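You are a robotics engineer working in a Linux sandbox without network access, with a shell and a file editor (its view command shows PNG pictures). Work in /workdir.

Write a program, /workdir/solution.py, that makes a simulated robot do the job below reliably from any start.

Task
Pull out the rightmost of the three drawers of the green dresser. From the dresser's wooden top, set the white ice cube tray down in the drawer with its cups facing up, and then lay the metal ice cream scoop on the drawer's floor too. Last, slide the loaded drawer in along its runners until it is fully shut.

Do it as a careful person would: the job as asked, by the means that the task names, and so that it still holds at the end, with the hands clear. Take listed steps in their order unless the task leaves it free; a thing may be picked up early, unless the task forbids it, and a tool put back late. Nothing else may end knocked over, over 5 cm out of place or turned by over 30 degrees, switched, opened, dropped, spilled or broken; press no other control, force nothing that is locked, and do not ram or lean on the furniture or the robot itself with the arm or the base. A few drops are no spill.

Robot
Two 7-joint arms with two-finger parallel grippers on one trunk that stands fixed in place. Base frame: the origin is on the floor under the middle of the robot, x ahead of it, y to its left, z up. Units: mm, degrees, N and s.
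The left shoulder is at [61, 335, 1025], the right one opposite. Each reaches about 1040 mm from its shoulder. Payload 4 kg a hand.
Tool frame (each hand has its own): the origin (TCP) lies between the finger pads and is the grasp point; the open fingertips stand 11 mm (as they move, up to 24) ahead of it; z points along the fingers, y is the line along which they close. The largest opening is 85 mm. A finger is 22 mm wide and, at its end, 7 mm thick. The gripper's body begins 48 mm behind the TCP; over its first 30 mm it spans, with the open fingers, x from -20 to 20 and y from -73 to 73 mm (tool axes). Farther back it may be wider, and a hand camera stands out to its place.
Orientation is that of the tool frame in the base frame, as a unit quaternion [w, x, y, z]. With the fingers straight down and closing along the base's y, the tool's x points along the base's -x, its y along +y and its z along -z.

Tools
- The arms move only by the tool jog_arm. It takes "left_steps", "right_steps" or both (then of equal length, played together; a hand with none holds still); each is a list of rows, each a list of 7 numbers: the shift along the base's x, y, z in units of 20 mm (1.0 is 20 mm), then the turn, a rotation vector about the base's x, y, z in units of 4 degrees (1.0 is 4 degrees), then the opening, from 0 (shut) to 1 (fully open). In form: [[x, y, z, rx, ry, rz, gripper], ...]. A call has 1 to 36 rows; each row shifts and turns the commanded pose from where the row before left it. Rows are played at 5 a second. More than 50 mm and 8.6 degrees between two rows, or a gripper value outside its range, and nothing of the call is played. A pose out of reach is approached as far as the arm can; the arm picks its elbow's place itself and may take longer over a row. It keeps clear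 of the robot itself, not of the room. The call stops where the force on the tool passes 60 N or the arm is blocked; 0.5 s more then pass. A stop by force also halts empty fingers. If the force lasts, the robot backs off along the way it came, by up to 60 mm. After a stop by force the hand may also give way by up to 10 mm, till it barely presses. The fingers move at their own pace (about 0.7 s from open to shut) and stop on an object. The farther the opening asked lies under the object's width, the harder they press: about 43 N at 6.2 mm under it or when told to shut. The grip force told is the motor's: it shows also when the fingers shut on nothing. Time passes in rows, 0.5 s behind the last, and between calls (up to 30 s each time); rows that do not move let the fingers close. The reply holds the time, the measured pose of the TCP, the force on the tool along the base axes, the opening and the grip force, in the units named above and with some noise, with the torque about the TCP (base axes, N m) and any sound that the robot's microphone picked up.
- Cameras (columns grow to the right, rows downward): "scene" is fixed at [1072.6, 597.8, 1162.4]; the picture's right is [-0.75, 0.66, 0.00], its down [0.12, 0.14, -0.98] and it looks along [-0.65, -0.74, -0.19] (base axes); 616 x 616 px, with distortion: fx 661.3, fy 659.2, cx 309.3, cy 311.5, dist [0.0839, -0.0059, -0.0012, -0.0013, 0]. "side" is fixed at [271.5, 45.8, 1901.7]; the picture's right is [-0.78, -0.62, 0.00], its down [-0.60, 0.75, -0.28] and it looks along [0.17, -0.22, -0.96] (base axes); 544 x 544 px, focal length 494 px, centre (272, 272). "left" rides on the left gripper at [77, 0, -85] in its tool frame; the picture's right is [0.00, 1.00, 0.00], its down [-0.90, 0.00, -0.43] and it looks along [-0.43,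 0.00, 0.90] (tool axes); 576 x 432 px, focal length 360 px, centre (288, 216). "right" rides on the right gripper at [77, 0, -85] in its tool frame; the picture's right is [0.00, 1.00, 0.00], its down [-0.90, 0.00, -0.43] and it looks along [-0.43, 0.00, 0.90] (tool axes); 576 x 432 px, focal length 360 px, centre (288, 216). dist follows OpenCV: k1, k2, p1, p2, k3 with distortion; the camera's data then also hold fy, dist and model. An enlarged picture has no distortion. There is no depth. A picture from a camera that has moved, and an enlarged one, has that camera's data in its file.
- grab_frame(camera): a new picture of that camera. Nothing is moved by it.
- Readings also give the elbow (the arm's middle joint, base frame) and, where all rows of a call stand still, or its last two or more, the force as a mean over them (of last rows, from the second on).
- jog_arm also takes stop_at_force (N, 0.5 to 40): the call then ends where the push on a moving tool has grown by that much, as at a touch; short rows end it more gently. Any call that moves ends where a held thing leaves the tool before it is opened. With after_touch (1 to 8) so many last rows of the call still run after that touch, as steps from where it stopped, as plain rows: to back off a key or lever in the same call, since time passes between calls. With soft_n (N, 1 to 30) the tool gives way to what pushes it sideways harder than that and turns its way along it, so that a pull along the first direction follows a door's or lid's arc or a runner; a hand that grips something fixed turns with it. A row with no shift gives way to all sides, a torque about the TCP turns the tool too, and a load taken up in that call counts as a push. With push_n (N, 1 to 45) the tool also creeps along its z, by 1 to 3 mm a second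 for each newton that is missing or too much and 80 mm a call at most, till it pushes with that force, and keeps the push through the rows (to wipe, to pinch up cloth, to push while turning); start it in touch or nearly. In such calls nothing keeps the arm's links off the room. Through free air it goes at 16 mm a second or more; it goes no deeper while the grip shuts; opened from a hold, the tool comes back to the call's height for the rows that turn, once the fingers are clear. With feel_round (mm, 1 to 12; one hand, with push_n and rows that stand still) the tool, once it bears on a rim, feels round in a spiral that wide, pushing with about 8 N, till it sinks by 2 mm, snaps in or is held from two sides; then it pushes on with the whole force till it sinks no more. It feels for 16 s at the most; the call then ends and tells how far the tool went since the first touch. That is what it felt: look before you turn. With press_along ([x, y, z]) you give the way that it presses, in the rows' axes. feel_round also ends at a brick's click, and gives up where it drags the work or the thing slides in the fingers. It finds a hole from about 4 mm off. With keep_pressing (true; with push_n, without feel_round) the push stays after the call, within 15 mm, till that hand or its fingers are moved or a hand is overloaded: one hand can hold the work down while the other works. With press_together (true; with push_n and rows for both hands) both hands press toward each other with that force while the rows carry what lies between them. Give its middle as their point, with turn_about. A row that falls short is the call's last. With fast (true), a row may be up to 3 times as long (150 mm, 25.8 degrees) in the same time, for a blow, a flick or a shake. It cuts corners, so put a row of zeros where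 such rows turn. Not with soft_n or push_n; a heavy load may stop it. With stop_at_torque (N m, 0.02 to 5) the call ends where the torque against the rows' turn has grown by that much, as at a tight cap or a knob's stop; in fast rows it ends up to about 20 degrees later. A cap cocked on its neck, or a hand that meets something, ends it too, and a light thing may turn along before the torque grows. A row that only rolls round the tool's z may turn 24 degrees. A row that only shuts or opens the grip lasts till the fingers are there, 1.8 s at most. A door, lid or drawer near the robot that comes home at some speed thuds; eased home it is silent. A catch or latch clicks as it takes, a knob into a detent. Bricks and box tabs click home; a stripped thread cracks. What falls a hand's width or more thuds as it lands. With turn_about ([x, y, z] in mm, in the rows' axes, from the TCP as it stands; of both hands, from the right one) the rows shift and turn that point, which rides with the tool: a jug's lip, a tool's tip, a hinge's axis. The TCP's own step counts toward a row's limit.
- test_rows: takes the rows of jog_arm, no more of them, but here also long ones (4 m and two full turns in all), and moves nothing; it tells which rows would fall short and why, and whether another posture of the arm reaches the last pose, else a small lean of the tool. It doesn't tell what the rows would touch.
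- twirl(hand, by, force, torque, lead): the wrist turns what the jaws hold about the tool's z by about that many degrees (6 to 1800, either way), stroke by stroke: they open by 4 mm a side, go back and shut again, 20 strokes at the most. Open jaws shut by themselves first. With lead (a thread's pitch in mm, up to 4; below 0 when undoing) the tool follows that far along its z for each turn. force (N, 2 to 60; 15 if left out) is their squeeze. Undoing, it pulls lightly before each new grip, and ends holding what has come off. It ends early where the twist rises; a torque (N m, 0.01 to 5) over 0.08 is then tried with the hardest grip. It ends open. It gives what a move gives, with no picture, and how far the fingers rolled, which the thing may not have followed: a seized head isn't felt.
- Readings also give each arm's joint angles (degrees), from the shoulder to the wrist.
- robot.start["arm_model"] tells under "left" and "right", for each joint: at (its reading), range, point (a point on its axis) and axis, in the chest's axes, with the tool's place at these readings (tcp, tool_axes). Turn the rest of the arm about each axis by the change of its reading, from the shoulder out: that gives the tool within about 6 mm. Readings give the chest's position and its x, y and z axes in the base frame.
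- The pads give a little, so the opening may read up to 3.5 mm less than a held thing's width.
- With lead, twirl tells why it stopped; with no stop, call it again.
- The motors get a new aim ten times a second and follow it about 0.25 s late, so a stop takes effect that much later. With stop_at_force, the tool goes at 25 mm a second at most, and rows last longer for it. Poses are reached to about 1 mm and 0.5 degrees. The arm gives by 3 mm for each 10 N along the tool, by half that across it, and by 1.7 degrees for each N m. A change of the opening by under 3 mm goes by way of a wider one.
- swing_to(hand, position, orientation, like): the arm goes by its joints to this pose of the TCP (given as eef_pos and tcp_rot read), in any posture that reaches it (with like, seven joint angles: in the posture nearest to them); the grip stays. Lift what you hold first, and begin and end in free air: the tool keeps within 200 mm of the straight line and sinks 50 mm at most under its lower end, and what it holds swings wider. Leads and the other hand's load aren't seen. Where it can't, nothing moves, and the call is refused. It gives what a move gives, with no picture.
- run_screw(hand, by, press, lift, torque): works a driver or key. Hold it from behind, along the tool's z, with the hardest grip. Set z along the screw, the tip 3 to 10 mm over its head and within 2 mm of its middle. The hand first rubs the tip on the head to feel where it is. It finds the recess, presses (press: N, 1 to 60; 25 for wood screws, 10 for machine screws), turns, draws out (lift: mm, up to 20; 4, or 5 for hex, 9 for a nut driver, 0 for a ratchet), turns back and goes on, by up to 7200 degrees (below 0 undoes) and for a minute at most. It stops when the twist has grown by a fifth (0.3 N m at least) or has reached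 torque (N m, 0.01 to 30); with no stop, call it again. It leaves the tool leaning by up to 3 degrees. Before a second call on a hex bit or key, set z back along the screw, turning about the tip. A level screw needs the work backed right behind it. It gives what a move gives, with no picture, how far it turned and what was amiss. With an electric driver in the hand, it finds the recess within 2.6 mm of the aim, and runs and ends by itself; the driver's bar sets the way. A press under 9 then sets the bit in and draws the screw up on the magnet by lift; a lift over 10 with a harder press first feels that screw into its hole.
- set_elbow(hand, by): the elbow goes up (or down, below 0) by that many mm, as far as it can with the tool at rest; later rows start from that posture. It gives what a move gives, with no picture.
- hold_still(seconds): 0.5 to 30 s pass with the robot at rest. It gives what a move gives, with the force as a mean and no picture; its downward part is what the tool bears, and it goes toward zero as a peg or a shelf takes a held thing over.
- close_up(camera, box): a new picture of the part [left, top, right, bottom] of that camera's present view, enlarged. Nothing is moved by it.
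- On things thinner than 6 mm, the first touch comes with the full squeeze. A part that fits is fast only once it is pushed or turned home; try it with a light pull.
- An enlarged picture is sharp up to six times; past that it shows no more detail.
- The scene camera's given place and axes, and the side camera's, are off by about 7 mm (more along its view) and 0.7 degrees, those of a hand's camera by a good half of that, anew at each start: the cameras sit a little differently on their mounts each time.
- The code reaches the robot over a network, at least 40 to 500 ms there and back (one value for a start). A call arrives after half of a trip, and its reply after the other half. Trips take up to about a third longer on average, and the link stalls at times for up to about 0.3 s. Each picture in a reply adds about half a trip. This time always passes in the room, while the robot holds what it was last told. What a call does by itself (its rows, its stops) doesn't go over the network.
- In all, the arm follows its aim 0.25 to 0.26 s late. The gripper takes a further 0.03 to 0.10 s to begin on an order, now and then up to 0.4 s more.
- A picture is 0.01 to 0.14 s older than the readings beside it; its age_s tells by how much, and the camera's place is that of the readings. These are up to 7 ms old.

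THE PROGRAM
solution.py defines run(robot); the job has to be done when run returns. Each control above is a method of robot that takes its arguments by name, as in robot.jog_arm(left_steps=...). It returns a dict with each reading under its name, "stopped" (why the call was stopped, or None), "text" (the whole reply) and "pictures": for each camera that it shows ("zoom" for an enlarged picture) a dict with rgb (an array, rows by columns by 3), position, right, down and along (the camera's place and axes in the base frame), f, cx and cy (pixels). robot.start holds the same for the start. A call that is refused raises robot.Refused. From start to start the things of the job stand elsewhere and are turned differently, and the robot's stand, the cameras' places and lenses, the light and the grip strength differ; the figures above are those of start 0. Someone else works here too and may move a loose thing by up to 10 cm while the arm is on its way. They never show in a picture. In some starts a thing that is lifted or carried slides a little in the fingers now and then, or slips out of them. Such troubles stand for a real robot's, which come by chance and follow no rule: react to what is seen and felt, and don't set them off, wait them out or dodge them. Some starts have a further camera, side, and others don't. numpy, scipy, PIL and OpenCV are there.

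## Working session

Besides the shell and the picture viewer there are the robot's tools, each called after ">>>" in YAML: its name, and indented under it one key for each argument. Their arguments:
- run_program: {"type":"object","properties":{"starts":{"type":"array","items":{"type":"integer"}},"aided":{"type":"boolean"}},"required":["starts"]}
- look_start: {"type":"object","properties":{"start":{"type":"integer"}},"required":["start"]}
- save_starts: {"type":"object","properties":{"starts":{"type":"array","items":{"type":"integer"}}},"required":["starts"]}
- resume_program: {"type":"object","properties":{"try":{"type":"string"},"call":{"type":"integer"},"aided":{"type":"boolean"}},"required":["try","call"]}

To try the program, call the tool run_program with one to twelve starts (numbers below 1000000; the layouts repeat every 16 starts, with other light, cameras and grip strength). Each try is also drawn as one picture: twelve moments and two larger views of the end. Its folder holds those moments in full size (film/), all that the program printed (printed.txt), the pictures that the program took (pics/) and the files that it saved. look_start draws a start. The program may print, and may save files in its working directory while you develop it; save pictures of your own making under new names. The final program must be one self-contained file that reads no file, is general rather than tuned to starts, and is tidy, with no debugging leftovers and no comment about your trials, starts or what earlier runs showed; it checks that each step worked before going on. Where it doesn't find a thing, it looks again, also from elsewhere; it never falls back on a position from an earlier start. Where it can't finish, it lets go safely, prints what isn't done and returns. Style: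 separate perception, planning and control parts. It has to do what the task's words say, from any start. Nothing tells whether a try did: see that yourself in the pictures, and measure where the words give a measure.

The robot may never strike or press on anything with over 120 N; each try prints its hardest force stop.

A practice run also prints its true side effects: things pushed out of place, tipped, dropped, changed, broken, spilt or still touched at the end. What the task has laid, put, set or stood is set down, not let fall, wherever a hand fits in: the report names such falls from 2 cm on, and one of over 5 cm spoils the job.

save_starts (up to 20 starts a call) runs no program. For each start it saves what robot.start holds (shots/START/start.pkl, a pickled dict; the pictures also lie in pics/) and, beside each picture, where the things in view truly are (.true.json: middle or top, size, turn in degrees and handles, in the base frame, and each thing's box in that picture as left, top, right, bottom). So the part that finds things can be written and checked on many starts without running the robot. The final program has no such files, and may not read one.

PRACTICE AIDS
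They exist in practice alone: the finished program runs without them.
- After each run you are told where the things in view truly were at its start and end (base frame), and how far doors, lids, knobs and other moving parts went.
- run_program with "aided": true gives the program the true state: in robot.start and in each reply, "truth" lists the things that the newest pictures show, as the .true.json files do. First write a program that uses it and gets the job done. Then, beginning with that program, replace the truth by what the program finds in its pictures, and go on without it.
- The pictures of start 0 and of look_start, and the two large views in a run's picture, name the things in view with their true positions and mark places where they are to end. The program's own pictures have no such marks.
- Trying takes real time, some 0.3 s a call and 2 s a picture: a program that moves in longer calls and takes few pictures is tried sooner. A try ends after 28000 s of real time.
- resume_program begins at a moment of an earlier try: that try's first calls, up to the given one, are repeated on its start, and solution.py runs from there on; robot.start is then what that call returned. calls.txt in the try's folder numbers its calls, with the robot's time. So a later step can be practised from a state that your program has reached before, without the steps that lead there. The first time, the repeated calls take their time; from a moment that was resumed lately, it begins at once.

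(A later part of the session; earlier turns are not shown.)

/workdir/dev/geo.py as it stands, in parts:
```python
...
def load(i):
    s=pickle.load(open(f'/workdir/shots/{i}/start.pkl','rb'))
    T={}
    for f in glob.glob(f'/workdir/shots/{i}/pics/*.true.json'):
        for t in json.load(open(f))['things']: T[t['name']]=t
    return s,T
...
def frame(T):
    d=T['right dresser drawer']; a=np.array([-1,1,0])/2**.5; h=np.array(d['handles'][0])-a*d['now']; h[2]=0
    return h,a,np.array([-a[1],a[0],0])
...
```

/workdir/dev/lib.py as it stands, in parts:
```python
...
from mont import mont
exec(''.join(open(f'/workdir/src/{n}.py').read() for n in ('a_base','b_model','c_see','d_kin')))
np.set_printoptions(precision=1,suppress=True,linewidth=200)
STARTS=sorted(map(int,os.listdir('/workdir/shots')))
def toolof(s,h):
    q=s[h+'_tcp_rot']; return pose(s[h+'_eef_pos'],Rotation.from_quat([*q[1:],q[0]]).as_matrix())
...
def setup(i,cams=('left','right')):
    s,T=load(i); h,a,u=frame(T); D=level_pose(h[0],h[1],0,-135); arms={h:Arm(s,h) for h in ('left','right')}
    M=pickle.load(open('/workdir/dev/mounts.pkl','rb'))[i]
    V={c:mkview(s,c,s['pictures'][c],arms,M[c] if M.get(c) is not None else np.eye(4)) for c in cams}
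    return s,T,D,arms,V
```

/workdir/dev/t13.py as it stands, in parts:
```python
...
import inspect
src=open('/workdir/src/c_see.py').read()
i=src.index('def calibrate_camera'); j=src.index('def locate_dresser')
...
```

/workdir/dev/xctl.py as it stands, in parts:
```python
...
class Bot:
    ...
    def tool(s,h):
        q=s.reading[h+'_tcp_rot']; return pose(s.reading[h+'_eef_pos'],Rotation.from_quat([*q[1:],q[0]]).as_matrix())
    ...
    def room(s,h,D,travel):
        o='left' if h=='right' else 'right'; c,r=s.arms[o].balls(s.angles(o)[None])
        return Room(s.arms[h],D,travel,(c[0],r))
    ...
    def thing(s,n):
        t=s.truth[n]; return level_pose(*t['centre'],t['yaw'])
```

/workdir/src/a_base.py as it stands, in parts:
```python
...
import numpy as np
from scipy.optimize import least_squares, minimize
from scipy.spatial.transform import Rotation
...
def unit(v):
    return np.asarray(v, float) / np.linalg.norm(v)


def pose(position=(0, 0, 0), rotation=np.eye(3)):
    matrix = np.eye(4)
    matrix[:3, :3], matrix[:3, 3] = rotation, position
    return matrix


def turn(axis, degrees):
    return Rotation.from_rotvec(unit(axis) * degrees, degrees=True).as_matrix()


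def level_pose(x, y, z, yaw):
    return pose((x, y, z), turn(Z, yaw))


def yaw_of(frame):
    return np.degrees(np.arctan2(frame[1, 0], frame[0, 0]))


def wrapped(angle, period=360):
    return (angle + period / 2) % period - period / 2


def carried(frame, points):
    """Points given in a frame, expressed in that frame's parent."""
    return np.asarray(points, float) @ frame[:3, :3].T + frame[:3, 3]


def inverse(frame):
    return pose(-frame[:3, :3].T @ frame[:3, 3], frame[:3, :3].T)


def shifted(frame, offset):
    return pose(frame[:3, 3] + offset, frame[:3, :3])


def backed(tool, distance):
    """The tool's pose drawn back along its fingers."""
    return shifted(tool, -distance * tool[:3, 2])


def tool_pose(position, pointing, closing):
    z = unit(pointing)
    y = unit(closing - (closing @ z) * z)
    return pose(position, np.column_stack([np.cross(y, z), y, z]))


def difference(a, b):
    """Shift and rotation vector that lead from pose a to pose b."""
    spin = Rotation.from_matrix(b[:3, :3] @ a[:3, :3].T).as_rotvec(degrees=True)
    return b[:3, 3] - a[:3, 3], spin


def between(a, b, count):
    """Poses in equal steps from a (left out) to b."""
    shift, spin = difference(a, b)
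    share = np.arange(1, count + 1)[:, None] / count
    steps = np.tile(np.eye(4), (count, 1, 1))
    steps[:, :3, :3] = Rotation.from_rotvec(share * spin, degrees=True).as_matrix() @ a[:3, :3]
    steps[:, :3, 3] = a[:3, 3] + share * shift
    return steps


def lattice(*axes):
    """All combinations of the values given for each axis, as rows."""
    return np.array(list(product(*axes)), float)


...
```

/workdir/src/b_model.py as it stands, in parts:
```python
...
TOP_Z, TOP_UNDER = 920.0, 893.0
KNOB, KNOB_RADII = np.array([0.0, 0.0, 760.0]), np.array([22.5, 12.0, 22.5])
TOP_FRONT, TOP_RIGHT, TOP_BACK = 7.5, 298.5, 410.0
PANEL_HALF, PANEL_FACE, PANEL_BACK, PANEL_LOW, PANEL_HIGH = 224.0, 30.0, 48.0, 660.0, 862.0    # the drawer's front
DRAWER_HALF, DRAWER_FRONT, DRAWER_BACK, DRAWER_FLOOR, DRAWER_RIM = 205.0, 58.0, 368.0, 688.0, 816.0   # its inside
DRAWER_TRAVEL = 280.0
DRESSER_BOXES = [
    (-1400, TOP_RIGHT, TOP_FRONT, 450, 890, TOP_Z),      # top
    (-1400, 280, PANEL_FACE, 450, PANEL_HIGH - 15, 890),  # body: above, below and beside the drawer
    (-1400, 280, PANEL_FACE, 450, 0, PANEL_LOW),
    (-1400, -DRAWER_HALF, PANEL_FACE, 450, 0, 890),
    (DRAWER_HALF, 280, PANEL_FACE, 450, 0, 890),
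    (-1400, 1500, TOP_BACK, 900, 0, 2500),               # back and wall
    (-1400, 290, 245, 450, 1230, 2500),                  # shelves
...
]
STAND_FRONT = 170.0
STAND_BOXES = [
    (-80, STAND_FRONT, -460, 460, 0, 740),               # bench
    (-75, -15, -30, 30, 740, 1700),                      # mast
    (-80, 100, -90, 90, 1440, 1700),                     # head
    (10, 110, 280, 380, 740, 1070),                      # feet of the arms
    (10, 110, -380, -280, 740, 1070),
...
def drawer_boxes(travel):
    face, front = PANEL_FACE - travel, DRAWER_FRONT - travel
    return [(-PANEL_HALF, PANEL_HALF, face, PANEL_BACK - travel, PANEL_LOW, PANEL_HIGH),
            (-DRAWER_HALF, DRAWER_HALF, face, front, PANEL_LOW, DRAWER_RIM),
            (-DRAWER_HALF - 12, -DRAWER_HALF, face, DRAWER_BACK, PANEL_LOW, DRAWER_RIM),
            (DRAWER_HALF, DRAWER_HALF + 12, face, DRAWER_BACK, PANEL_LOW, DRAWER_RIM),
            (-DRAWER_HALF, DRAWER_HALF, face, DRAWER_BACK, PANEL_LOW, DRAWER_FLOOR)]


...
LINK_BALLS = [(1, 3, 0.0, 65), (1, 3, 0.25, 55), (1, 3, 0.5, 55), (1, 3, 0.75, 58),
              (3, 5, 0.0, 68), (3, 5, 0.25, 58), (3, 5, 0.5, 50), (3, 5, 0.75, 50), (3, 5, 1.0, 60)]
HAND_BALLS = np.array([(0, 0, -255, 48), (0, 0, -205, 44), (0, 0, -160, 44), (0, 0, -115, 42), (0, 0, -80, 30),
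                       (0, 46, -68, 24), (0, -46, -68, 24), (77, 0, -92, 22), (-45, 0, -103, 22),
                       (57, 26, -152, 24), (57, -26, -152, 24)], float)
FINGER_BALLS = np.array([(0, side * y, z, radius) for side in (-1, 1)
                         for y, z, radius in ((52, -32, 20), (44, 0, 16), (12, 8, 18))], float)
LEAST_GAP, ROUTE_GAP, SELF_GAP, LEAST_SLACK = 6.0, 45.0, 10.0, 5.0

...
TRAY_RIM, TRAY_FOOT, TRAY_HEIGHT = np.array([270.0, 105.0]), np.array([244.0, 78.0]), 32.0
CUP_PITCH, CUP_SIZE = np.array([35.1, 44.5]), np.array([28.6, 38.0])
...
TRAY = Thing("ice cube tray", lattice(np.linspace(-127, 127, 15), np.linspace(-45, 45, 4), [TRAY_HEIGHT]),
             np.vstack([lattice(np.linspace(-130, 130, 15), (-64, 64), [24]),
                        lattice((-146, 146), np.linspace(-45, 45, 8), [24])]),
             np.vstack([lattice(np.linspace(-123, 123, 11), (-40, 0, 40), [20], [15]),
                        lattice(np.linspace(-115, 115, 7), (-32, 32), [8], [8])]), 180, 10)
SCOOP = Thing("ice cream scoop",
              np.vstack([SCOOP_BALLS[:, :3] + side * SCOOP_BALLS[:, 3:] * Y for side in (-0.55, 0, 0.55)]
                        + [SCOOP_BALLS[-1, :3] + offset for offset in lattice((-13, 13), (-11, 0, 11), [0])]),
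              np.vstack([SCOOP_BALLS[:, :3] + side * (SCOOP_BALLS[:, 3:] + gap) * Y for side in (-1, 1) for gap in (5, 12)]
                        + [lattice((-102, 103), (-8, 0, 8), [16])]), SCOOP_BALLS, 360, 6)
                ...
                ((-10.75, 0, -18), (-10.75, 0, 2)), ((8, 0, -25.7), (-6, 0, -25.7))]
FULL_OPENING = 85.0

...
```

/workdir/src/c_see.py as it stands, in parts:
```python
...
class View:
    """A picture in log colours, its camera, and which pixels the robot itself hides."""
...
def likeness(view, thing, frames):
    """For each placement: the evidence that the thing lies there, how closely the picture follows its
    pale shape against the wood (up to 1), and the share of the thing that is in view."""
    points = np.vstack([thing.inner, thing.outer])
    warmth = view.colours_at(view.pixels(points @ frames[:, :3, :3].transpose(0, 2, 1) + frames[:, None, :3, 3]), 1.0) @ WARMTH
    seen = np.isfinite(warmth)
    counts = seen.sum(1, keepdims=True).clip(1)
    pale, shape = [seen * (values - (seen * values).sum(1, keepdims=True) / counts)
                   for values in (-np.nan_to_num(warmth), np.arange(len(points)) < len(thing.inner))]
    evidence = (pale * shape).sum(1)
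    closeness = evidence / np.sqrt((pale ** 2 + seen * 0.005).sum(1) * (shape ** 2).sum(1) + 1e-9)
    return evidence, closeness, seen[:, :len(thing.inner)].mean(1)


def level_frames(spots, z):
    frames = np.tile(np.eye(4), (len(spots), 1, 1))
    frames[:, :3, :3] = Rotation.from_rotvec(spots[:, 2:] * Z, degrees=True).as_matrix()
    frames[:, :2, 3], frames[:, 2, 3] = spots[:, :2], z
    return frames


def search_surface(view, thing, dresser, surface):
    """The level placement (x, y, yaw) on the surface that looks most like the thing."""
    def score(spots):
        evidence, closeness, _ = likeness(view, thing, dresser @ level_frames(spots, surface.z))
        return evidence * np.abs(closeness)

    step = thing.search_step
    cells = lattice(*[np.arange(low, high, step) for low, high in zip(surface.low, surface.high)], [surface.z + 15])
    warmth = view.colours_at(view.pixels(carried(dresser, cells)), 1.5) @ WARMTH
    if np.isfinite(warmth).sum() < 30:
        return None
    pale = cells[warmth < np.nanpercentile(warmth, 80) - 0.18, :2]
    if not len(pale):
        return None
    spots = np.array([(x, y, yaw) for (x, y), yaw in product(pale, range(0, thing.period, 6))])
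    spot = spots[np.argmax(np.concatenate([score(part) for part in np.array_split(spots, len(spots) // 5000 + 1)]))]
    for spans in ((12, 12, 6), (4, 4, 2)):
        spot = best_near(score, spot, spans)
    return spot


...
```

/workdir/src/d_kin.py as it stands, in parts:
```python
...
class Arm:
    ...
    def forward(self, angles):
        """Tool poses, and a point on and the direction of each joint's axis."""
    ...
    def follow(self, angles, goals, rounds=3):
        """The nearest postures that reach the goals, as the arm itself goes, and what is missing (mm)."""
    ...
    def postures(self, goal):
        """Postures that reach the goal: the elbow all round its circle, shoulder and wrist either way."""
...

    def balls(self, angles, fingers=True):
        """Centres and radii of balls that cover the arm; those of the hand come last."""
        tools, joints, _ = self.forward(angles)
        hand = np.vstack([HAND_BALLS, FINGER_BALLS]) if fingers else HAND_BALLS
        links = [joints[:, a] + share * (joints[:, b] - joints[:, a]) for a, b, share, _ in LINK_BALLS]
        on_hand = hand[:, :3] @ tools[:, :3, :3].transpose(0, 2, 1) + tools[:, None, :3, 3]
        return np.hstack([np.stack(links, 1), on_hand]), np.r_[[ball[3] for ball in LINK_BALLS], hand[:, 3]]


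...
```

View /workdir/dev/o.png

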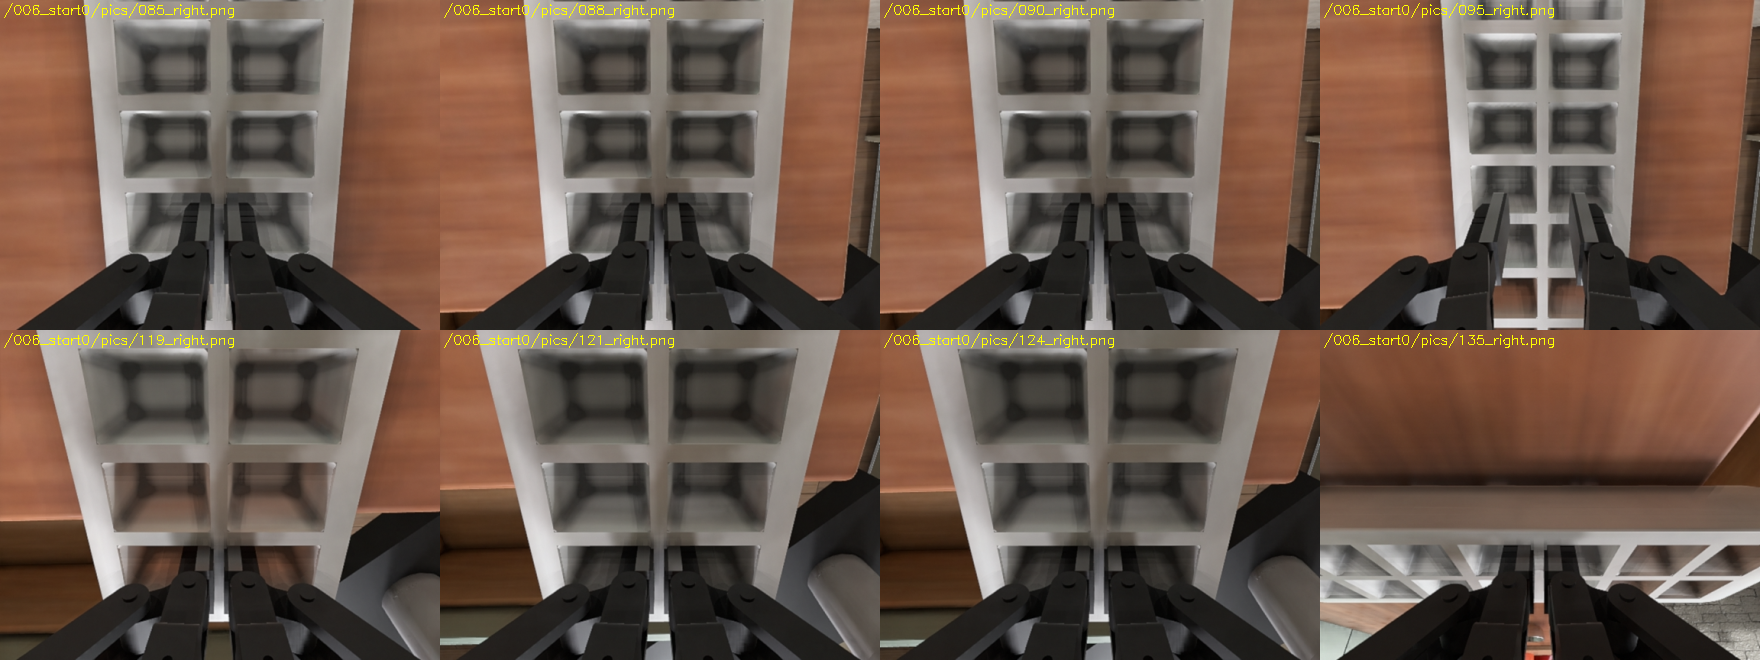

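```bash
cd /workdir && python3 - <<'EOF'
import pickle,numpy as np,sys
sys.path.insert(0,'dev')
from lib import *
L=[]
for i in STARTS:
    s,T=load(i)
    for h in ('left','right'):
        l=inverse(toolof(s,h))@View(s['pictures'][h]).camera; L.append([*l[:3,3],*l[:3,2]*100,s['pictures'][h]['f'],*s['pictures'][h]['rgb'].shape[:2]])
L=np.array(L); print(L.min(0),L.max(0)); print(l)
EOF
python3 - <<'EOF'
p='/workdir/src/a_base.py'; s=open(p).read()
s=s.replace("from scipy.optimize import least_squares, minimize","from scipy.optimize import least_squares")
s=s.replace('''def inverse(frame):''','''def carried_by_each(frames, points):
    return points @ frames[:, :3, :3].transpose(0, 2, 1) + frames[:, None, :3, 3]


def inverse(frame):''')
s=s.replace('''def yaw_of(frame):''','''def level_poses(spots, z):
    """Level poses at one height for rows of x, y, yaw."""
    frames = np.tile(np.eye(4), (len(spots), 1, 1))
    frames[:, :3, :3] = Rotation.from_rotvec(spots[:, 2:] * Z, degrees=True).as_matrix()
    frames[:, :2, 3], frames[:, 2, 3] = spots[:, :2], z
    return frames


def yaw_of(frame):''')
s=s.replace('''def between(a, b, count):''','''def apart(a, b):
    """Distance and angle between two poses."""
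    return np.linalg.norm(difference(a, b), axis=1)


def between(a, b, count):''')
open(p,'w').write(s)

p='/workdir/src/b_model.py'; s=open(p).read()
s=s.replace('''            (DRAWER_HALF, DRAWER_HALF + 12, face, DRAWER_BACK, PANEL_LOW, DRAWER_RIM),
            (-DRAWER_HALF, DRAWER_HALF, face, DRAWER_BACK, PANEL_LOW, DRAWER_FLOOR)]''','''            (DRAWER_HALF, DRAWER_HALF + 12, face, DRAWER_BACK, PANEL_LOW, DRAWER_RIM),
            (-DRAWER_HALF, DRAWER_HALF, DRAWER_BACK - travel, DRAWER_BACK, PANEL_LOW, DRAWER_RIM),
            (-20, 20, face - 42, face, KNOB[2] - 20, KNOB[2] + 20)]''')
s=s.replace('''    (-1400, 1500, TOP_BACK''','''    (-1400, -400, -15, 450, 0, 800),                     # the other knobs
    (-1400, 280, -15, 450, 0, 600),
    (-1400, 1500, TOP_BACK''')
s=s.replace('''STAND_FRONT = 170.0
''','''THINGS_BOX = (-1400, TOP_RIGHT, TOP_FRONT, 450, TOP_Z, TOP_Z + 35)     # whatever lies on the top
''').replace("(-80, STAND_FRONT, -460, 460, 0, 740),               # bench","(-80, 170, -460, 460, 0, 740),                       # bench")
s=s.replace("LEAST_GAP, ROUTE_GAP","LINKS, NOT_FINGERS = slice(len(LINK_BALLS)), slice(len(LINK_BALLS) + len(HAND_BALLS))\nLEAST_GAP, ROUTE_GAP")
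open(p,'w').write(s)

p='/workdir/src/c_see.py'; s=open(p).read()
i=s.index("def level_frames"); j=s.index("def search_surface"); s=s[:i]+s[j:]
s=s.replace("level_frames(","level_poses(").replace("points @ frames[:, :3, :3].transpose(0, 2, 1) + frames[:, None, :3, 3]","carried_by_each(frames, points)")
open(p,'w').write(s)

p='/workdir/src/d_kin.py'; s=open(p).read()
i=s.index("    def balls(self")
s=s[:i]+'''    def balls(self, angles):
        """Centres and radii of balls that cover the links, the hand and the fingers, in that order."""
        tools, joints, _ = self.forward(angles)
        hand = np.vstack([HAND_BALLS, FINGER_BALLS])
        links = [joints[:, a] + share * (joints[:, b] - joints[:, a]) for a, b, share, _ in LINK_BALLS]
        return (np.hstack([np.stack(links, 1), carried_by_each(tools, hand[:, :3])]),
                np.r_[[ball[3] for ball in LINK_BALLS], hand[:, 3]])

    def reaches(self, goal):
        wrist = goal[:3, 3] - self.lengths[2] * goal[:3, 2]
        return np.linalg.norm(wrist - self.shoulder) < self.lengths[:2].sum()


def box_gaps(centres, radii, boxes):
    """Each ball's distance from the nearest of the boxes (rows of x, x, y, y, z, z limits)."""
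    squares = np.inf
    for box in np.asarray(boxes, float):
        outside = np.maximum(np.maximum(box[0::2] - centres, centres - box[1::2]), 0)
        squares = np.minimum(squares, np.einsum("...k,...k", outside, outside))
    return np.sqrt(squares) - radii


def ball_gaps(centres, radii, others, other_radii):
    """Each ball's distance from the nearest of the other balls."""
    squares = ((centres ** 2).sum(-1)[..., None] + (others ** 2).sum(-1)[..., None, :]
               - 2 * centres @ np.swapaxes(others, -1, -2))
    return (np.sqrt(np.abs(squares)) - other_radii).min(-1) - radii


def crowding(gaps):
    """The cost of coming this close to something."""
    return np.where(gaps > LEAST_GAP, 0.08 * np.maximum(25 - gaps, 0) ** 2, np.inf)


class Room:
    """What one arm has to keep clear of: the dresser, the robot's stand, the other arm and itself."""

    def __init__(self, arm, dresser, travel, other_arm):
        self.arm, self.dresser, self.other_arm = arm, dresser, other_arm
        self.boxes = [*DRESSER_BOXES, THINGS_BOX, *drawer_boxes(travel)]

    def gaps(self, angles):
        """The gap round each of the arm's balls in each posture."""
        centres, radii = self.arm.balls(angles)
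        own, hand = ball_gaps(centres, radii, *self.other_arm), slice(LINKS.stop, None)
        own[:, 2:] = np.minimum(own[:, 2:], box_gaps(centres[:, 2:], radii[2:], STAND_BOXES))
        own[:, hand] = np.minimum(own[:, hand], ball_gaps(centres[:, hand], radii[hand], centres[:, :3], radii[:3]))
        return np.minimum(own - SELF_GAP, box_gaps(carried(inverse(self.dresser), centres), radii, self.boxes))


def joint_distance(a, b):
    return np.linalg.norm((a - b) * [1.5, 1.5, 1.2, 1.2, 0.7, 0.7, 0.5], axis=-1)


def find_route(room, start, goal):
    """Postures that lead from start to goal through free air, or None."""
    def clear(a, b):
        count = int(np.abs(b - a).max() / 4) + 2
        steps = a[:, None] + np.linspace(0, 1, count)[:, None] * (b - a)[:, None]
        gaps = room.gaps(steps.reshape(-1, 7)).min(1).reshape(len(a), count)
        away = np.minimum(joint_distance(steps, start) / 3 + end_gaps[0], joint_distance(steps, goal) / 3 + end_gaps[1])
        return (gaps >= np.minimum(away - 2, ROUTE_GAP)).all(1)

    end_gaps = room.gaps(np.array([start, goal])).min(1)
    if clear(start[None], goal[None])[0]:
        return [goal]
    random = np.random.default_rng(0)
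    for spread in (15, 30, 50):
        vias = start + random.random((300, 1)) * (goal - start) + random.normal(0, spread, (300, 7))
        vias = vias[(room.arm.slack(vias) > 3) & (room.gaps(vias).min(1) > ROUTE_GAP)]
        vias = vias[np.argsort(joint_distance(vias, start) + joint_distance(vias, goal))[:80]]
        if not len(vias):
            continue
        out, back = clear(np.tile(start, (len(vias), 1)), vias), clear(vias, np.tile(goal, (len(vias), 1)))
        if (out & back).any():
            return [vias[out & back][0], goal]
        pairs = np.array(list(product(vias[out][:10], vias[back][:10])))
        if len(pairs):
            linked = pairs[clear(pairs[:, 0], pairs[:, 1])]
            if len(linked):
                return [*linked[0], goal]
    return None


Option = namedtuple("Option", "path cost detail")       # tool poses, how little it is liked, what it is for
Plan = namedtuple("Plan", "hand option route cost")     # the route leads to the path's first pose


def rate_options(room, options, present):
    """(cost, option, first posture) of each way to go along one of the paths, which are of equal length."""
    arm = room.arm
    options = [option for option in options if all(map(arm.reaches, option.path))]
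    found = [arm.postures(option.path[0]) for option in options]
    if not sum(map(len, found)):
        return []
    angles, which = np.vstack(found), np.repeat(np.arange(len(options)), [len(f) for f in found])
    free = room.gaps(angles).min(1) > SWING_GAP
    angles, which = angles[free], which[free]
    first, slack, gap = angles, np.full(len(angles), 20.0), np.full(len(angles), np.inf)
    for leg in range(len(options[0].path)):
        ends = [(option.path[max(leg - 1, 0)], option.path[leg]) for option in options]
        count = int(np.max([apart(a, b) / [40, 10] for a, b in ends])) + 1
        for goals in np.stack([between(a, b, count) for a, b in ends], 1):
            if not len(angles):
                return []
            angles, missing = arm.follow(angles, goals[which], 2)
            gaps = room.gaps(angles)
            slack, gap = np.minimum(slack, arm.slack(angles)), np.minimum(gap, gaps[:, LINKS].min(1) - 5)
            good = (missing < 2) & (slack > LEAST_SLACK) & (gap > LEAST_GAP) & (gaps[:, NOT_FINGERS].min(1) > LEAST_GAP)
            angles, which, first, slack, gap = angles[good], which[good], first[good], slack[good], gap[good]
    costs = (np.array([option.cost for option in options])[which] + 0.1 * (20 - slack) ** 2 + crowding(gap)
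             + 0.06 * joint_distance(first, present))
    return [(cost, options[k], posture) for cost, k, posture in zip(costs, which, first)]


def choose_plan(options, arms, best=None):
    """The cheapest plan among the options, or the best so far.

    arms gives for each hand its posture, the room for the option's path and the room for the way there.
    """
    options = sorted(options, key=lambda option: option.cost)
    for first in range(0, len(options), 30):
        for hand, (present, path_room, route_room) in arms.items():
            batch = [option for option in options[first:first + 30] if best is None or option.cost + 10 < best.cost]
            for cost, option, posture in sorted(rate_options(path_room, batch, present), key=lambda rated: rated[0])[:4]:
                if best is not None and cost >= best.cost:
                    break
                route = find_route(route_room, present, posture)
                if route:
                    best = Plan(hand, option, route, cost)
    return best
'''
open(p,'w').write(s)
p='/workdir/src/b_model.py'; s=open(p).read()
s=s.replace("LEAST_GAP, ROUTE_GAP, SELF_GAP, LEAST_SLACK = 6.0, 45.0, 10.0, 5.0","LEAST_GAP, SWING_GAP, ROUTE_GAP, SELF_GAP, LEAST_SLACK = 6.0, 20.0, 45.0, 10.0, 5.0")
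open(p,'w').write(s)
EOF
cat > /workdir/src/e_plan.py <<'EOF'


# ================================================================================================
# Planning: looks, grasps and paths (options are given in the base frame)
# ================================================================================================

LIFT, HOVER, KNOB_STANDOFF = 42.0, 110.0, 75.0


def rest_options(hand):
    side = 1 if hand == "left" else -1
    return [Option([tool_pose((x, side * y, z), -Z, turn(Z, yaw) @ Y)], abs(x - 250) / 5, None)
            for x, y, z, yaw in lattice((200, 250), [490], [1200], range(0, 360, 30))]


def look_options(dresser, lens, eye, target):
    """Poses whose camera looks at the target from near the eye, preferably upright."""
    options = []
    for offset, roll in product(lattice((-40, 0, 40), (-40, 0), (-50, 0)), range(-180, 180, 30)):
        along = unit(np.subtract(target, eye) - offset)
        camera = tool_pose(eye + offset, along, turn(along, roll) @ np.cross(along, X))
        options.append(Option([dresser @ camera @ inverse(lens)], np.abs(offset).sum() / 8 + abs(roll) / 2, None))
    return options


def greatest_travel(dresser):
    """How far the drawer can come out short of its stop and of the robot's stand."""
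    face = lattice(np.linspace(-PANEL_HALF, PANEL_HALF, 9), [PANEL_FACE], [PANEL_LOW])
    return next((travel for travel in np.arange(DRAWER_TRAVEL - 10, 0, -2)
                 if box_gaps(carried(dresser, face - travel * Y), 0, STAND_BOXES).min() > 8), 0)


def knob_pose(dresser, travel):
    return dresser @ pose(KNOB - travel * Y)


def knob_options(dresser, start, ends):
    """Ways to take the knob at one travel of the drawer and to leave it at another (the first is preferred)."""
    options = []
    for end, side, pitch, flip in product(ends, (-90, -75, -50, -25, 0, 25, 50, 75), (30, 45, 60), (1, -1)):
        tilt = turn(Y, side) @ turn(X, -pitch)
        grip = tool_pose((0, 0, 0), tilt @ Y, flip * tilt @ X)
        taken, left = knob_pose(dresser, start) @ grip, knob_pose(dresser, end) @ grip
        options.append(Option([backed(taken, KNOB_STANDOFF), taken, left, backed(left, KNOB_STANDOFF)],
                              abs(pitch - 45) / 2 + 2 * abs(end - ends[0]), (grip, end)))
    return options


Grasp = namedtuple("Grasp", "tool approach opening cost")       # tool pose and last way in, in the thing's frame


def tray_grasps():
    """The fingers go into two cups and pinch the wall between them; the hand may lean along that wall."""
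    middle = product(lattice(range(-2, 3), [0]), [(Y, 30, 0)], ((0, 22), (8, 19), (15, 14)))
    cross = product(lattice(np.arange(-2.5, 3), (-0.5, 0.5)), [(X, 20, 12)], ((0, 22), (10, 20), (20, 17), (30, 15)))
    for cups, (closing, opening, cost), (lean, depth) in [*middle, *cross]:
        for ahead, flip in product((1, -1) if lean else [1], (1, -1)):
            along, tilt = ahead * np.cross(Z, closing), np.radians(lean)
            pointing = np.sin(tilt) * along - np.cos(tilt) * Z
            inside = (depth + 11 * np.sin(tilt)) * np.tan(tilt) / 2 * along - depth * Z
            tip = np.r_[cups * CUP_PITCH, TRAY_HEIGHT] + inside
            yield Grasp(tool_pose(tip - TIP_AHEAD * pointing, pointing, flip * closing), unit(inside), opening,
                        cost + 4 * cups[0] ** 2 + 2 * (22 - depth))


def scoop_grasps():
    """The fingers take the handle near the scoop's balance, their tips just over the wood."""
    for lean, roll, flip in product((0, -12, 12, -25, 25, -40, 40), (0, -10, 10, -20, 20), (1, -1)):
        tilt = turn(X, roll) @ turn(Y, lean)
        pointing, opening = -tilt @ Z, 42 if roll else 46
        tip_height = 3 + 9 * abs(tilt[2, 0]) + (opening / 2 + 4) * abs(tilt[2, 1])
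        on_axis = np.array([-25, 0, 13]) + (13 - tip_height) / -pointing[2] * pointing
        yield Grasp(tool_pose(on_axis - TIP_AHEAD * pointing, pointing, flip * tilt @ Y), pointing, opening,
                    lean ** 2 / 60 + roll ** 2 / 10)


GRASPS = {TRAY.name: list(tray_grasps()), SCOOP.name: list(scoop_grasps())}
# Where a thing may lie across the drawer (x) and how it may be turned: the tray leaves room for the scoop.
BERTHS = {TRAY.name: ((55, -55), (0, 180)), SCOOP.name: (range(-140, 141, 8), (0, 90, 180, 270))}
Transfer = namedtuple("Transfer", "grasp start frames stowed")  # frames: the thing's poses from lifted to laid down


class Carrier:
    """Plans how one thing gets from where it lies into the drawer. Works in the dresser's frame."""

    def __init__(self, thing, start, travel, obstacles):
        self.thing, self.start, self.travel, self.obstacles = thing, start, travel, obstacles
        self.boxes = DRESSER_BOXES + drawer_boxes(travel)
        self.in_drawer = start[2, 3] < DRAWER_RIM

    def crowding(self, grasp, frames):
        """The cost of the gaps round the load and round the hand, at each of these poses of the thing."""
        fingers = [(0, side * (grasp.opening / 2 + y), z, radius) for side in (-1, 1)
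                   for y, z, radius in ((1, 13, 10), (12, -20, 16))]
        hand = np.vstack([fingers, HAND_BALLS])
        radii = np.r_[self.thing.balls[:, 3], hand[:, 3]]
        centres = carried_by_each(frames, np.vstack([self.thing.balls[:, :3], carried(grasp.tool, hand[:, :3])]))
        gaps = box_gaps(centres, radii, self.boxes)
        for obstacle in self.obstacles:
            gaps = np.minimum(gaps, ball_gaps(centres, radii, *obstacle))
        return crowding(gaps[:, :-len(HAND_BALLS)].min(1)) + crowding(gaps[:, -len(HAND_BALLS):].min(1))

    def ways_into_drawer(self, grasp):
        """(cost, poses): down through the opening, on at a low level to where there is most room, and down."""
        across, turns = BERTHS[self.thing.name]
        front = DRAWER_FRONT - self.travel
        for yaw in turns:
            spots = lattice(across, np.arange(front + 30, 0, 6), [yaw])
            costs = (self.crowding(grasp, level_poses(spots, DRAWER_FLOOR))
                     + 0.03 * np.abs(spots[:, 1] - front / 2) + 0.05 * np.abs(spots[:, 0] - across[0]))
            if not np.isfinite(costs.min()):
                continue
            goal = spots[costs.argmin()]
            changes = lattice((0, -30 * np.sign(goal[0])), range(-72, 25, 6), range(-60, 61, 20))
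            entering = 0.05 * np.abs(changes[:, :2]).sum(1) + 0.1 * np.abs(changes[:, 2])
            worst = np.zeros(len(changes))
            for z in np.linspace(TOP_Z, DRAWER_FLOOR + LIFT, 12):
                left = np.isfinite(worst)
                if left.any():
                    worst[left] = np.maximum(worst[left], self.crowding(grasp, level_poses(goal + changes[left], z)))
            for sense in (-1, 0, 1):
                chosen = np.where(np.sign(changes[:, 2]) == sense, entering + worst, np.inf)
                if np.isfinite(chosen.min()):
                    entry = level_poses(goal + changes[[chosen.argmin()]], DRAWER_FLOOR + LIFT)[0]
                    laid = level_poses(goal[None], DRAWER_FLOOR)[0]
                    yield (costs.min() + chosen.min()) / 2, [shifted(entry, (TOP_Z - DRAWER_FLOOR) * Z), entry,
                                                             shifted(laid, LIFT * Z), laid]

    def ways_to_front(self, grasp):
        """(cost, poses): to a free place at the top's front, from where it can be taken afresh."""
        for yaw in range(0, 360, 45):
            spots = lattice(range(-140, 141, 40), (80, 110, 140), [yaw])
            costs = (self.crowding(grasp, level_poses(spots, TOP_Z + 14)) / 2
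                     + 0.1 * np.linalg.norm(spots[:, :2] - (20, 80), axis=1))
            if np.isfinite(costs.min()):
                laid = level_poses(spots[[costs.argmin()]], TOP_Z)[0]
                yield costs.min() - 6 + abs(wrapped(yaw, 180)) / 6, [shifted(laid, LIFT * Z)] * 3 + [laid]

    def approach(self, grasp):
        """The tool's poses on its way in: where the swing ends, where it looks, where it grasps."""
        taken = self.start @ grasp.tool
        hover = shifted(backed(taken, HOVER), -Y * np.clip(taken[1, 3] - 150, 0, 40))
        return [backed(hover, 130 * self.in_drawer), hover, taken]

    def options(self, dresser, arms, stowed):
        """Options that end in the drawer, or else at the top's front."""
        lifted = shifted(self.start, LIFT * Z)
        for grasp in GRASPS[self.thing.name]:
            approach = self.approach(grasp)
            taking = self.crowding(grasp, np.array([shifted(self.start, 14 * Z), lifted]))
            if not np.isfinite(taking[1]) or not any(arm.reaches(dresser @ approach[-1]) for arm in arms):
                continue
            for cost, ending in (self.ways_into_drawer if stowed else self.ways_to_front)(grasp):
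                if self.in_drawer:
                    ending[:2] = lifted, lifted
                drawn = shifted(lifted, (ending[0] - lifted)[:3, 3] * [0.3, 0.6, 0])
                frames = [lifted, drawn, *ending]
                passed = np.vstack([between(a, b, int(max(apart(a, b) / [20, 8])) + 1)
                                    for a, b in zip(frames, frames[1:-1])])
                if np.isfinite(self.crowding(grasp, passed)).all():
                    path = [dresser @ tool for tool in approach + [frame @ grasp.tool for frame in frames]]
                    cost += (2 * grasp.cost if stowed else grasp.cost + 50) + taking[1] / 2
                    yield Option(path, cost + apart(drawn, ending[0])[1] / 20, Transfer(grasp, self.start, frames, stowed))


def plan_transfer(carrier, dresser, arms):
    """Straight into the drawer if a good grasp allows it, or else to the top's front first."""
    models = [room.arm for _, room, _ in arms.values()]
    plan = choose_plan(carrier.options(dresser, models, True), arms)
    if not carrier.in_drawer and (plan is None or plan.cost > 80):
        plan = choose_plan(carrier.options(dresser, models, False), arms, plan)
    return plan
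EOF
sed -i 's/^FULL_OPENING = 85.0/FULL_OPENING, TIP_AHEAD = 85.0, 23.0/' /workdir/src/b_model.py
sed -i "s/('a_base','b_model','c_see','d_kin')/('a_base','b_model','c_see','d_kin','e_plan')/" /workdir/dev/lib.py
cat > /workdir/dev/p1.py <<'EOF'
from lib import *
import multiprocessing as mp
def rests(s,D,arms):
    q={h:np.array(s[h+'_joint angles']) for h in arms}
    for h in arms:
        o='left' if h=='right' else 'right'; c,r=arms[o].balls(q[o][None]); R=Room(arms[h],D,0,(c[0],r))
        p=choose_plan(rest_options(h),{h:(q[h],R,R)}); q[h]=p.route[-1]
    return q
def mk(arms,q,D,tp,tr):
    out={}
    for h in arms:
        o='left' if h=='right' else 'right'; c,r=arms[o].balls(q[o][None])
        out[h]=(q[h],Room(arms[h],D,tp,(c[0],r)),Room(arms[h],D,tr,(c[0],r)))
    return out
def desc(p):
    if p is None: return 'NONE'
    t=p.option.detail; g=t.grasp; f=t.frames
    return '%s cost %.0f(opt %.0f) %s g%.0f tcp%s point%s clos%s entry%s goal%s route%d'%(p.hand,p.cost,p.option.cost,'DRAWER' if t.stowed else 'stage',g.cost,g.tool[:2,3].round(),(np.degrees(np.arcsin(g.tool[:2,2]))).round(),np.abs(g.tool[:2,1]).argmax(),np.r_[f[3][:2,3],yaw_of(f[3])].round(),np.r_[f[-1][:2,3],yaw_of(f[-1])].round(),len(p.route))
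def one(i):
    s,T,D,arms,V=setup(i,()); out=[]; t0=time.time()
    q=rests(s,D,arms); tr=greatest_travel(D)
    p=choose_plan(knob_options(D,0,[tr,tr-10]),mk(arms,q,D,0,0)); p2=choose_plan(knob_options(D,tr,[0]),mk(arms,q,D,0,tr))
    lens=inverse(toolof(s,'left'))@View(s['pictures']['left']).camera
    p3=choose_plan(look_options(D,lens,(-70,-60,1400),(-70,130,920)),mk(arms,q,D,tr,tr))
    out.append('%d travel %d open %s %.0f %s %d| shut %s %.0f %s| look %s %.0f %.0f  t%.0f'%(i,tr,p.hand,p.cost,p.option.detail[0][:3,2],p.option.detail[1],p2.hand,p2.cost,p2.option.detail[0][:3,2],p3.hand,p3.cost,p3.option.cost,time.time()-t0))
    F={th.name:inverse(D)@level_pose(*T[th.name]['centre'][:2],920,T[th.name]['yaw']) for th in (TRAY,SCOOP)}
    for th,ot in ((TRAY,SCOOP),(SCOOP,TRAY)):
        for k in range(3):
            t0=time.time(); c=Carrier(th,F[th.name],tr,[(carried(F[ot.name],ot.balls[:,:3]),ot.balls[:,3])])
            p=plan_transfer(c,D,mk(arms,q,D,tr,tr)); out.append('   %s %s t%.0f'%(th.name[-5:],desc(p),time.time()-t0))
            if p is None: break
            F[th.name]=p.option.detail.frames[-1]
            if p.option.detail.stowed: break
    return '\n'.join(out)
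if __name__=='__main__':
    with mp.Pool(2) as pool:
        for r in pool.imap(one,[int(a) for a in sys.argv[1:]]): print(r,flush=True)
EOF
cd /workdir/dev && export OMP_NUM_THREADS=1 OPENBLAS_NUM_THREADS=1 && timeout 500 python3 p1.py 0 2 2>&1 | tail -30
```

```text
[ 75.2  -1.7 -84.  -43.3  -0.2  90.1 359.6 432.  576. ] [ 78.8   1.4 -82.2 -42.9   0.2  90.3 359.6 432.  576. ]
[[ -0.   -0.9  -0.4  75.8]
 [  1.   -0.    0.    0.8]
 [ -0.   -0.4   0.9 -83.2]
 [  0.    0.    0.    1. ]]
0 travel 270 open left 9 [ 0.7  0.7 -0.2] 270| shut left 9 [ 0.7  0.7 -0.2]| look left 7 0  t3
    tray right cost 29(opt 20) DRAWER g4 tcp[35.  0.] point[-0.  0.] clos1 entry[  25. -104.  180.] goal[  55. -104.  180.] route2 t20
   scoop right cost 50(opt 39) DRAWER g10 tcp[-25.   3.] point[  0. -10.] clos1 entry[-132. -104. -110.] goal[-132. -110.  -90.] route2 t9
2 travel 226 open left 10 [ 0.7  0.7 -0. ] 226| shut left 10 [ 0.7  0.7 -0. ]| look left 9 0  t3
    tray right cost 79(opt 72) stage g17 tcp[-18.  24.] point[ -0. -10.] clos0 entry[ 20. 140. 180.] goal[ 20. 140. 180.] route2 t10
    tray right cost 63(opt 55) stage g0 tcp[0. 0.] point[-0.  0.] clos1 entry[ 20. 140. 180.] goal[ 20. 140. 180.] route2 t24
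    tray right cost 63(opt 55) stage g0 tcp[0. 0.] point[-0.  0.] clos1 entry[ 20. 140. 180.] goal[ 20. 140. 180.] route2 t24
   scoop right cost 18(opt 9) DRAWER g2 tcp[-22.   0.] point[-12.   0.] clos1 entry[-76. -84. -20.] goal[-76. -72.   0.] route2 t15
```

```bash
cd /workdir/dev && export OMP_NUM_THREADS=1 OPENBLAS_NUM_THREADS=1 && cat > p2.py <<'EOF'
from p1 import *
s,T,D,arms,V=setup(2,()); q=rests(s,D,arms); tr=greatest_travel(D); print(q)
c=Carrier(TRAY,level_pose(20,140,920,180),tr,[])
g=[g for g in GRASPS[TRAY.name] if g.cost==0][0]
for cost,e in c.ways_into_drawer(g): print(cost,np.r_[e[1][:2,3],yaw_of(e[1])],np.r_[e[-1][:2,3],yaw_of(e[-1])])
A=mk(arms,q,D,tr,tr)
for h in A:
  for yaw in (0,180):
    for z in (962,850,688):
        tool=D@level_pose(55,-80,z,yaw)@g.tool; Q=arms[h].postures(tool); G=A[h][1].gaps(Q) if len(Q) else np.zeros((0,26))
        ok=G[:,NOT_FINGERS].min(1)>6
        print(h,yaw,z,len(Q),ok.sum(),arms[h].slack(Q[ok]).max() if ok.any() else None, G[:,LINKS].min(1).max() if len(Q) else 0, G[:,9:20].min(1).max() if len(Q) else 0)
EOF
python3 p2.py
```

```text
{'left': array([ -3. , -10.4,  28.5,  86.3,   5.1, 102.8, 152.2]), 'right': array([-77.4,  -8.6, -28.7,  84.7,  -4.2, 102.8, 138. ])}
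10.644685988006508 [ 25. -84.   0.] [ 55. -72.   0.]
10.644685988006508 [ 25. -84. 180.] [ 55. -72. 180.]
left 0 962 54 52 40.961989188773615 74.96779495696344 91.6989641831944
left 0 850 58 58 58.071211187794866 83.82667578199656 17.50001022856327
left 0 688 64 60 56.12009692369713 55.67218245836588 17.99999910815052
left 180 962 54 52 40.96203869001344 74.96801576602294 91.6989641841707
left 180 850 58 58 58.07131973071275 83.82698639404299 17.500010236192907
left 180 688 64 60 56.92838136223142 55.672182526892385 17.999999109506632
right 0 962 52 42 47.88478708110203 92.61634639819181 91.69896238317928
right 0 850 55 41 37.22459230256534 84.03049651245894 17.500001241981295
right 0 688 59 47 30.658904693057508 55.7223830850931 18.00000496242285
right 180 962 51 41 35.83715288614013 92.61560060847705 91.69896232651021
right 180 850 55 41 37.22587745298668 84.02956710518228 17.50000123488553
right 180 688 59 47 30.660243082371522 55.68067662701185 18.000004949366314
```

```bash
cd /workdir/dev && export OMP_NUM_THREADS=1 OPENBLAS_NUM_THREADS=1 && cat > p2.py <<'EOF'
from p1 import *
s,T,D,arms,V=setup(2,()); q=rests(s,D,arms); tr=greatest_travel(D)
c=Carrier(TRAY,level_pose(20,140,920,180),tr,[])
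A=mk(arms,q,D,tr,tr)
import cProfile,pstats
pr=cProfile.Profile(); pr.enable()
O=sorted(c.options(D,list(arms.values()),True),key=lambda o:o.cost); print(len(O),[round(o.cost) for o in O[:10]])
for h in A:
    r=rate_options(A[h][1],O[:30],q[h]); print(h,len(r),sorted(round(x[0]) for x in r)[:5])
pr.disable(); pstats.Stats(pr).sort_stats('cumtime').print_stats(14)
EOF
python3 p2.py | cut -c1-150
```

```text
124 [11, 11, 19, 19, 19, 20, 20, 21, 22, 22]
left 0 []
right 263 [19, 19, 20, 21, 23]
         1294963 function calls in 15.983 seconds

   Ordered by: cumulative time
   List reduced from 166 to 14 due to restriction <14>

   ncalls  tottime  percall  cumtime  percall filename:lineno(function)
     7035    0.007    0.000   13.408    0.002 {built-in method builtins.sorted}
      125    0.030    0.000   13.400    0.107 <string>:839(options)
      354    0.169    0.000   12.182    0.034 <string>:797(ways_into_drawer)
     3646    0.140    0.000   12.037    0.003 <string>:785(crowding)
     3726    8.359    0.002   11.638    0.003 <string>:577(box_gaps)
    70314    3.026    0.000    3.026    0.000 {built-in method numpy._core._multiarray_umath.c_einsum}
        2    0.014    0.007    2.583    1.291 <string>:652(rate_options)
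       40    0.009    0.000    1.417    0.035 <string>:605(gaps)
       69    0.080    0.001    0.952    0.014 <string>:529(follow)
      277    0.612    0.002    0.895    0.003 <string>:515(forward)
     2232    0.177    0.000    0.523    0.000 <string>:86(difference)
     3624    0.271    0.000    0.457    0.000 <string>:42(level_poses)
     3686    0.406    0.000    0.412    0.000 <string>:63(carried_by_each)
```

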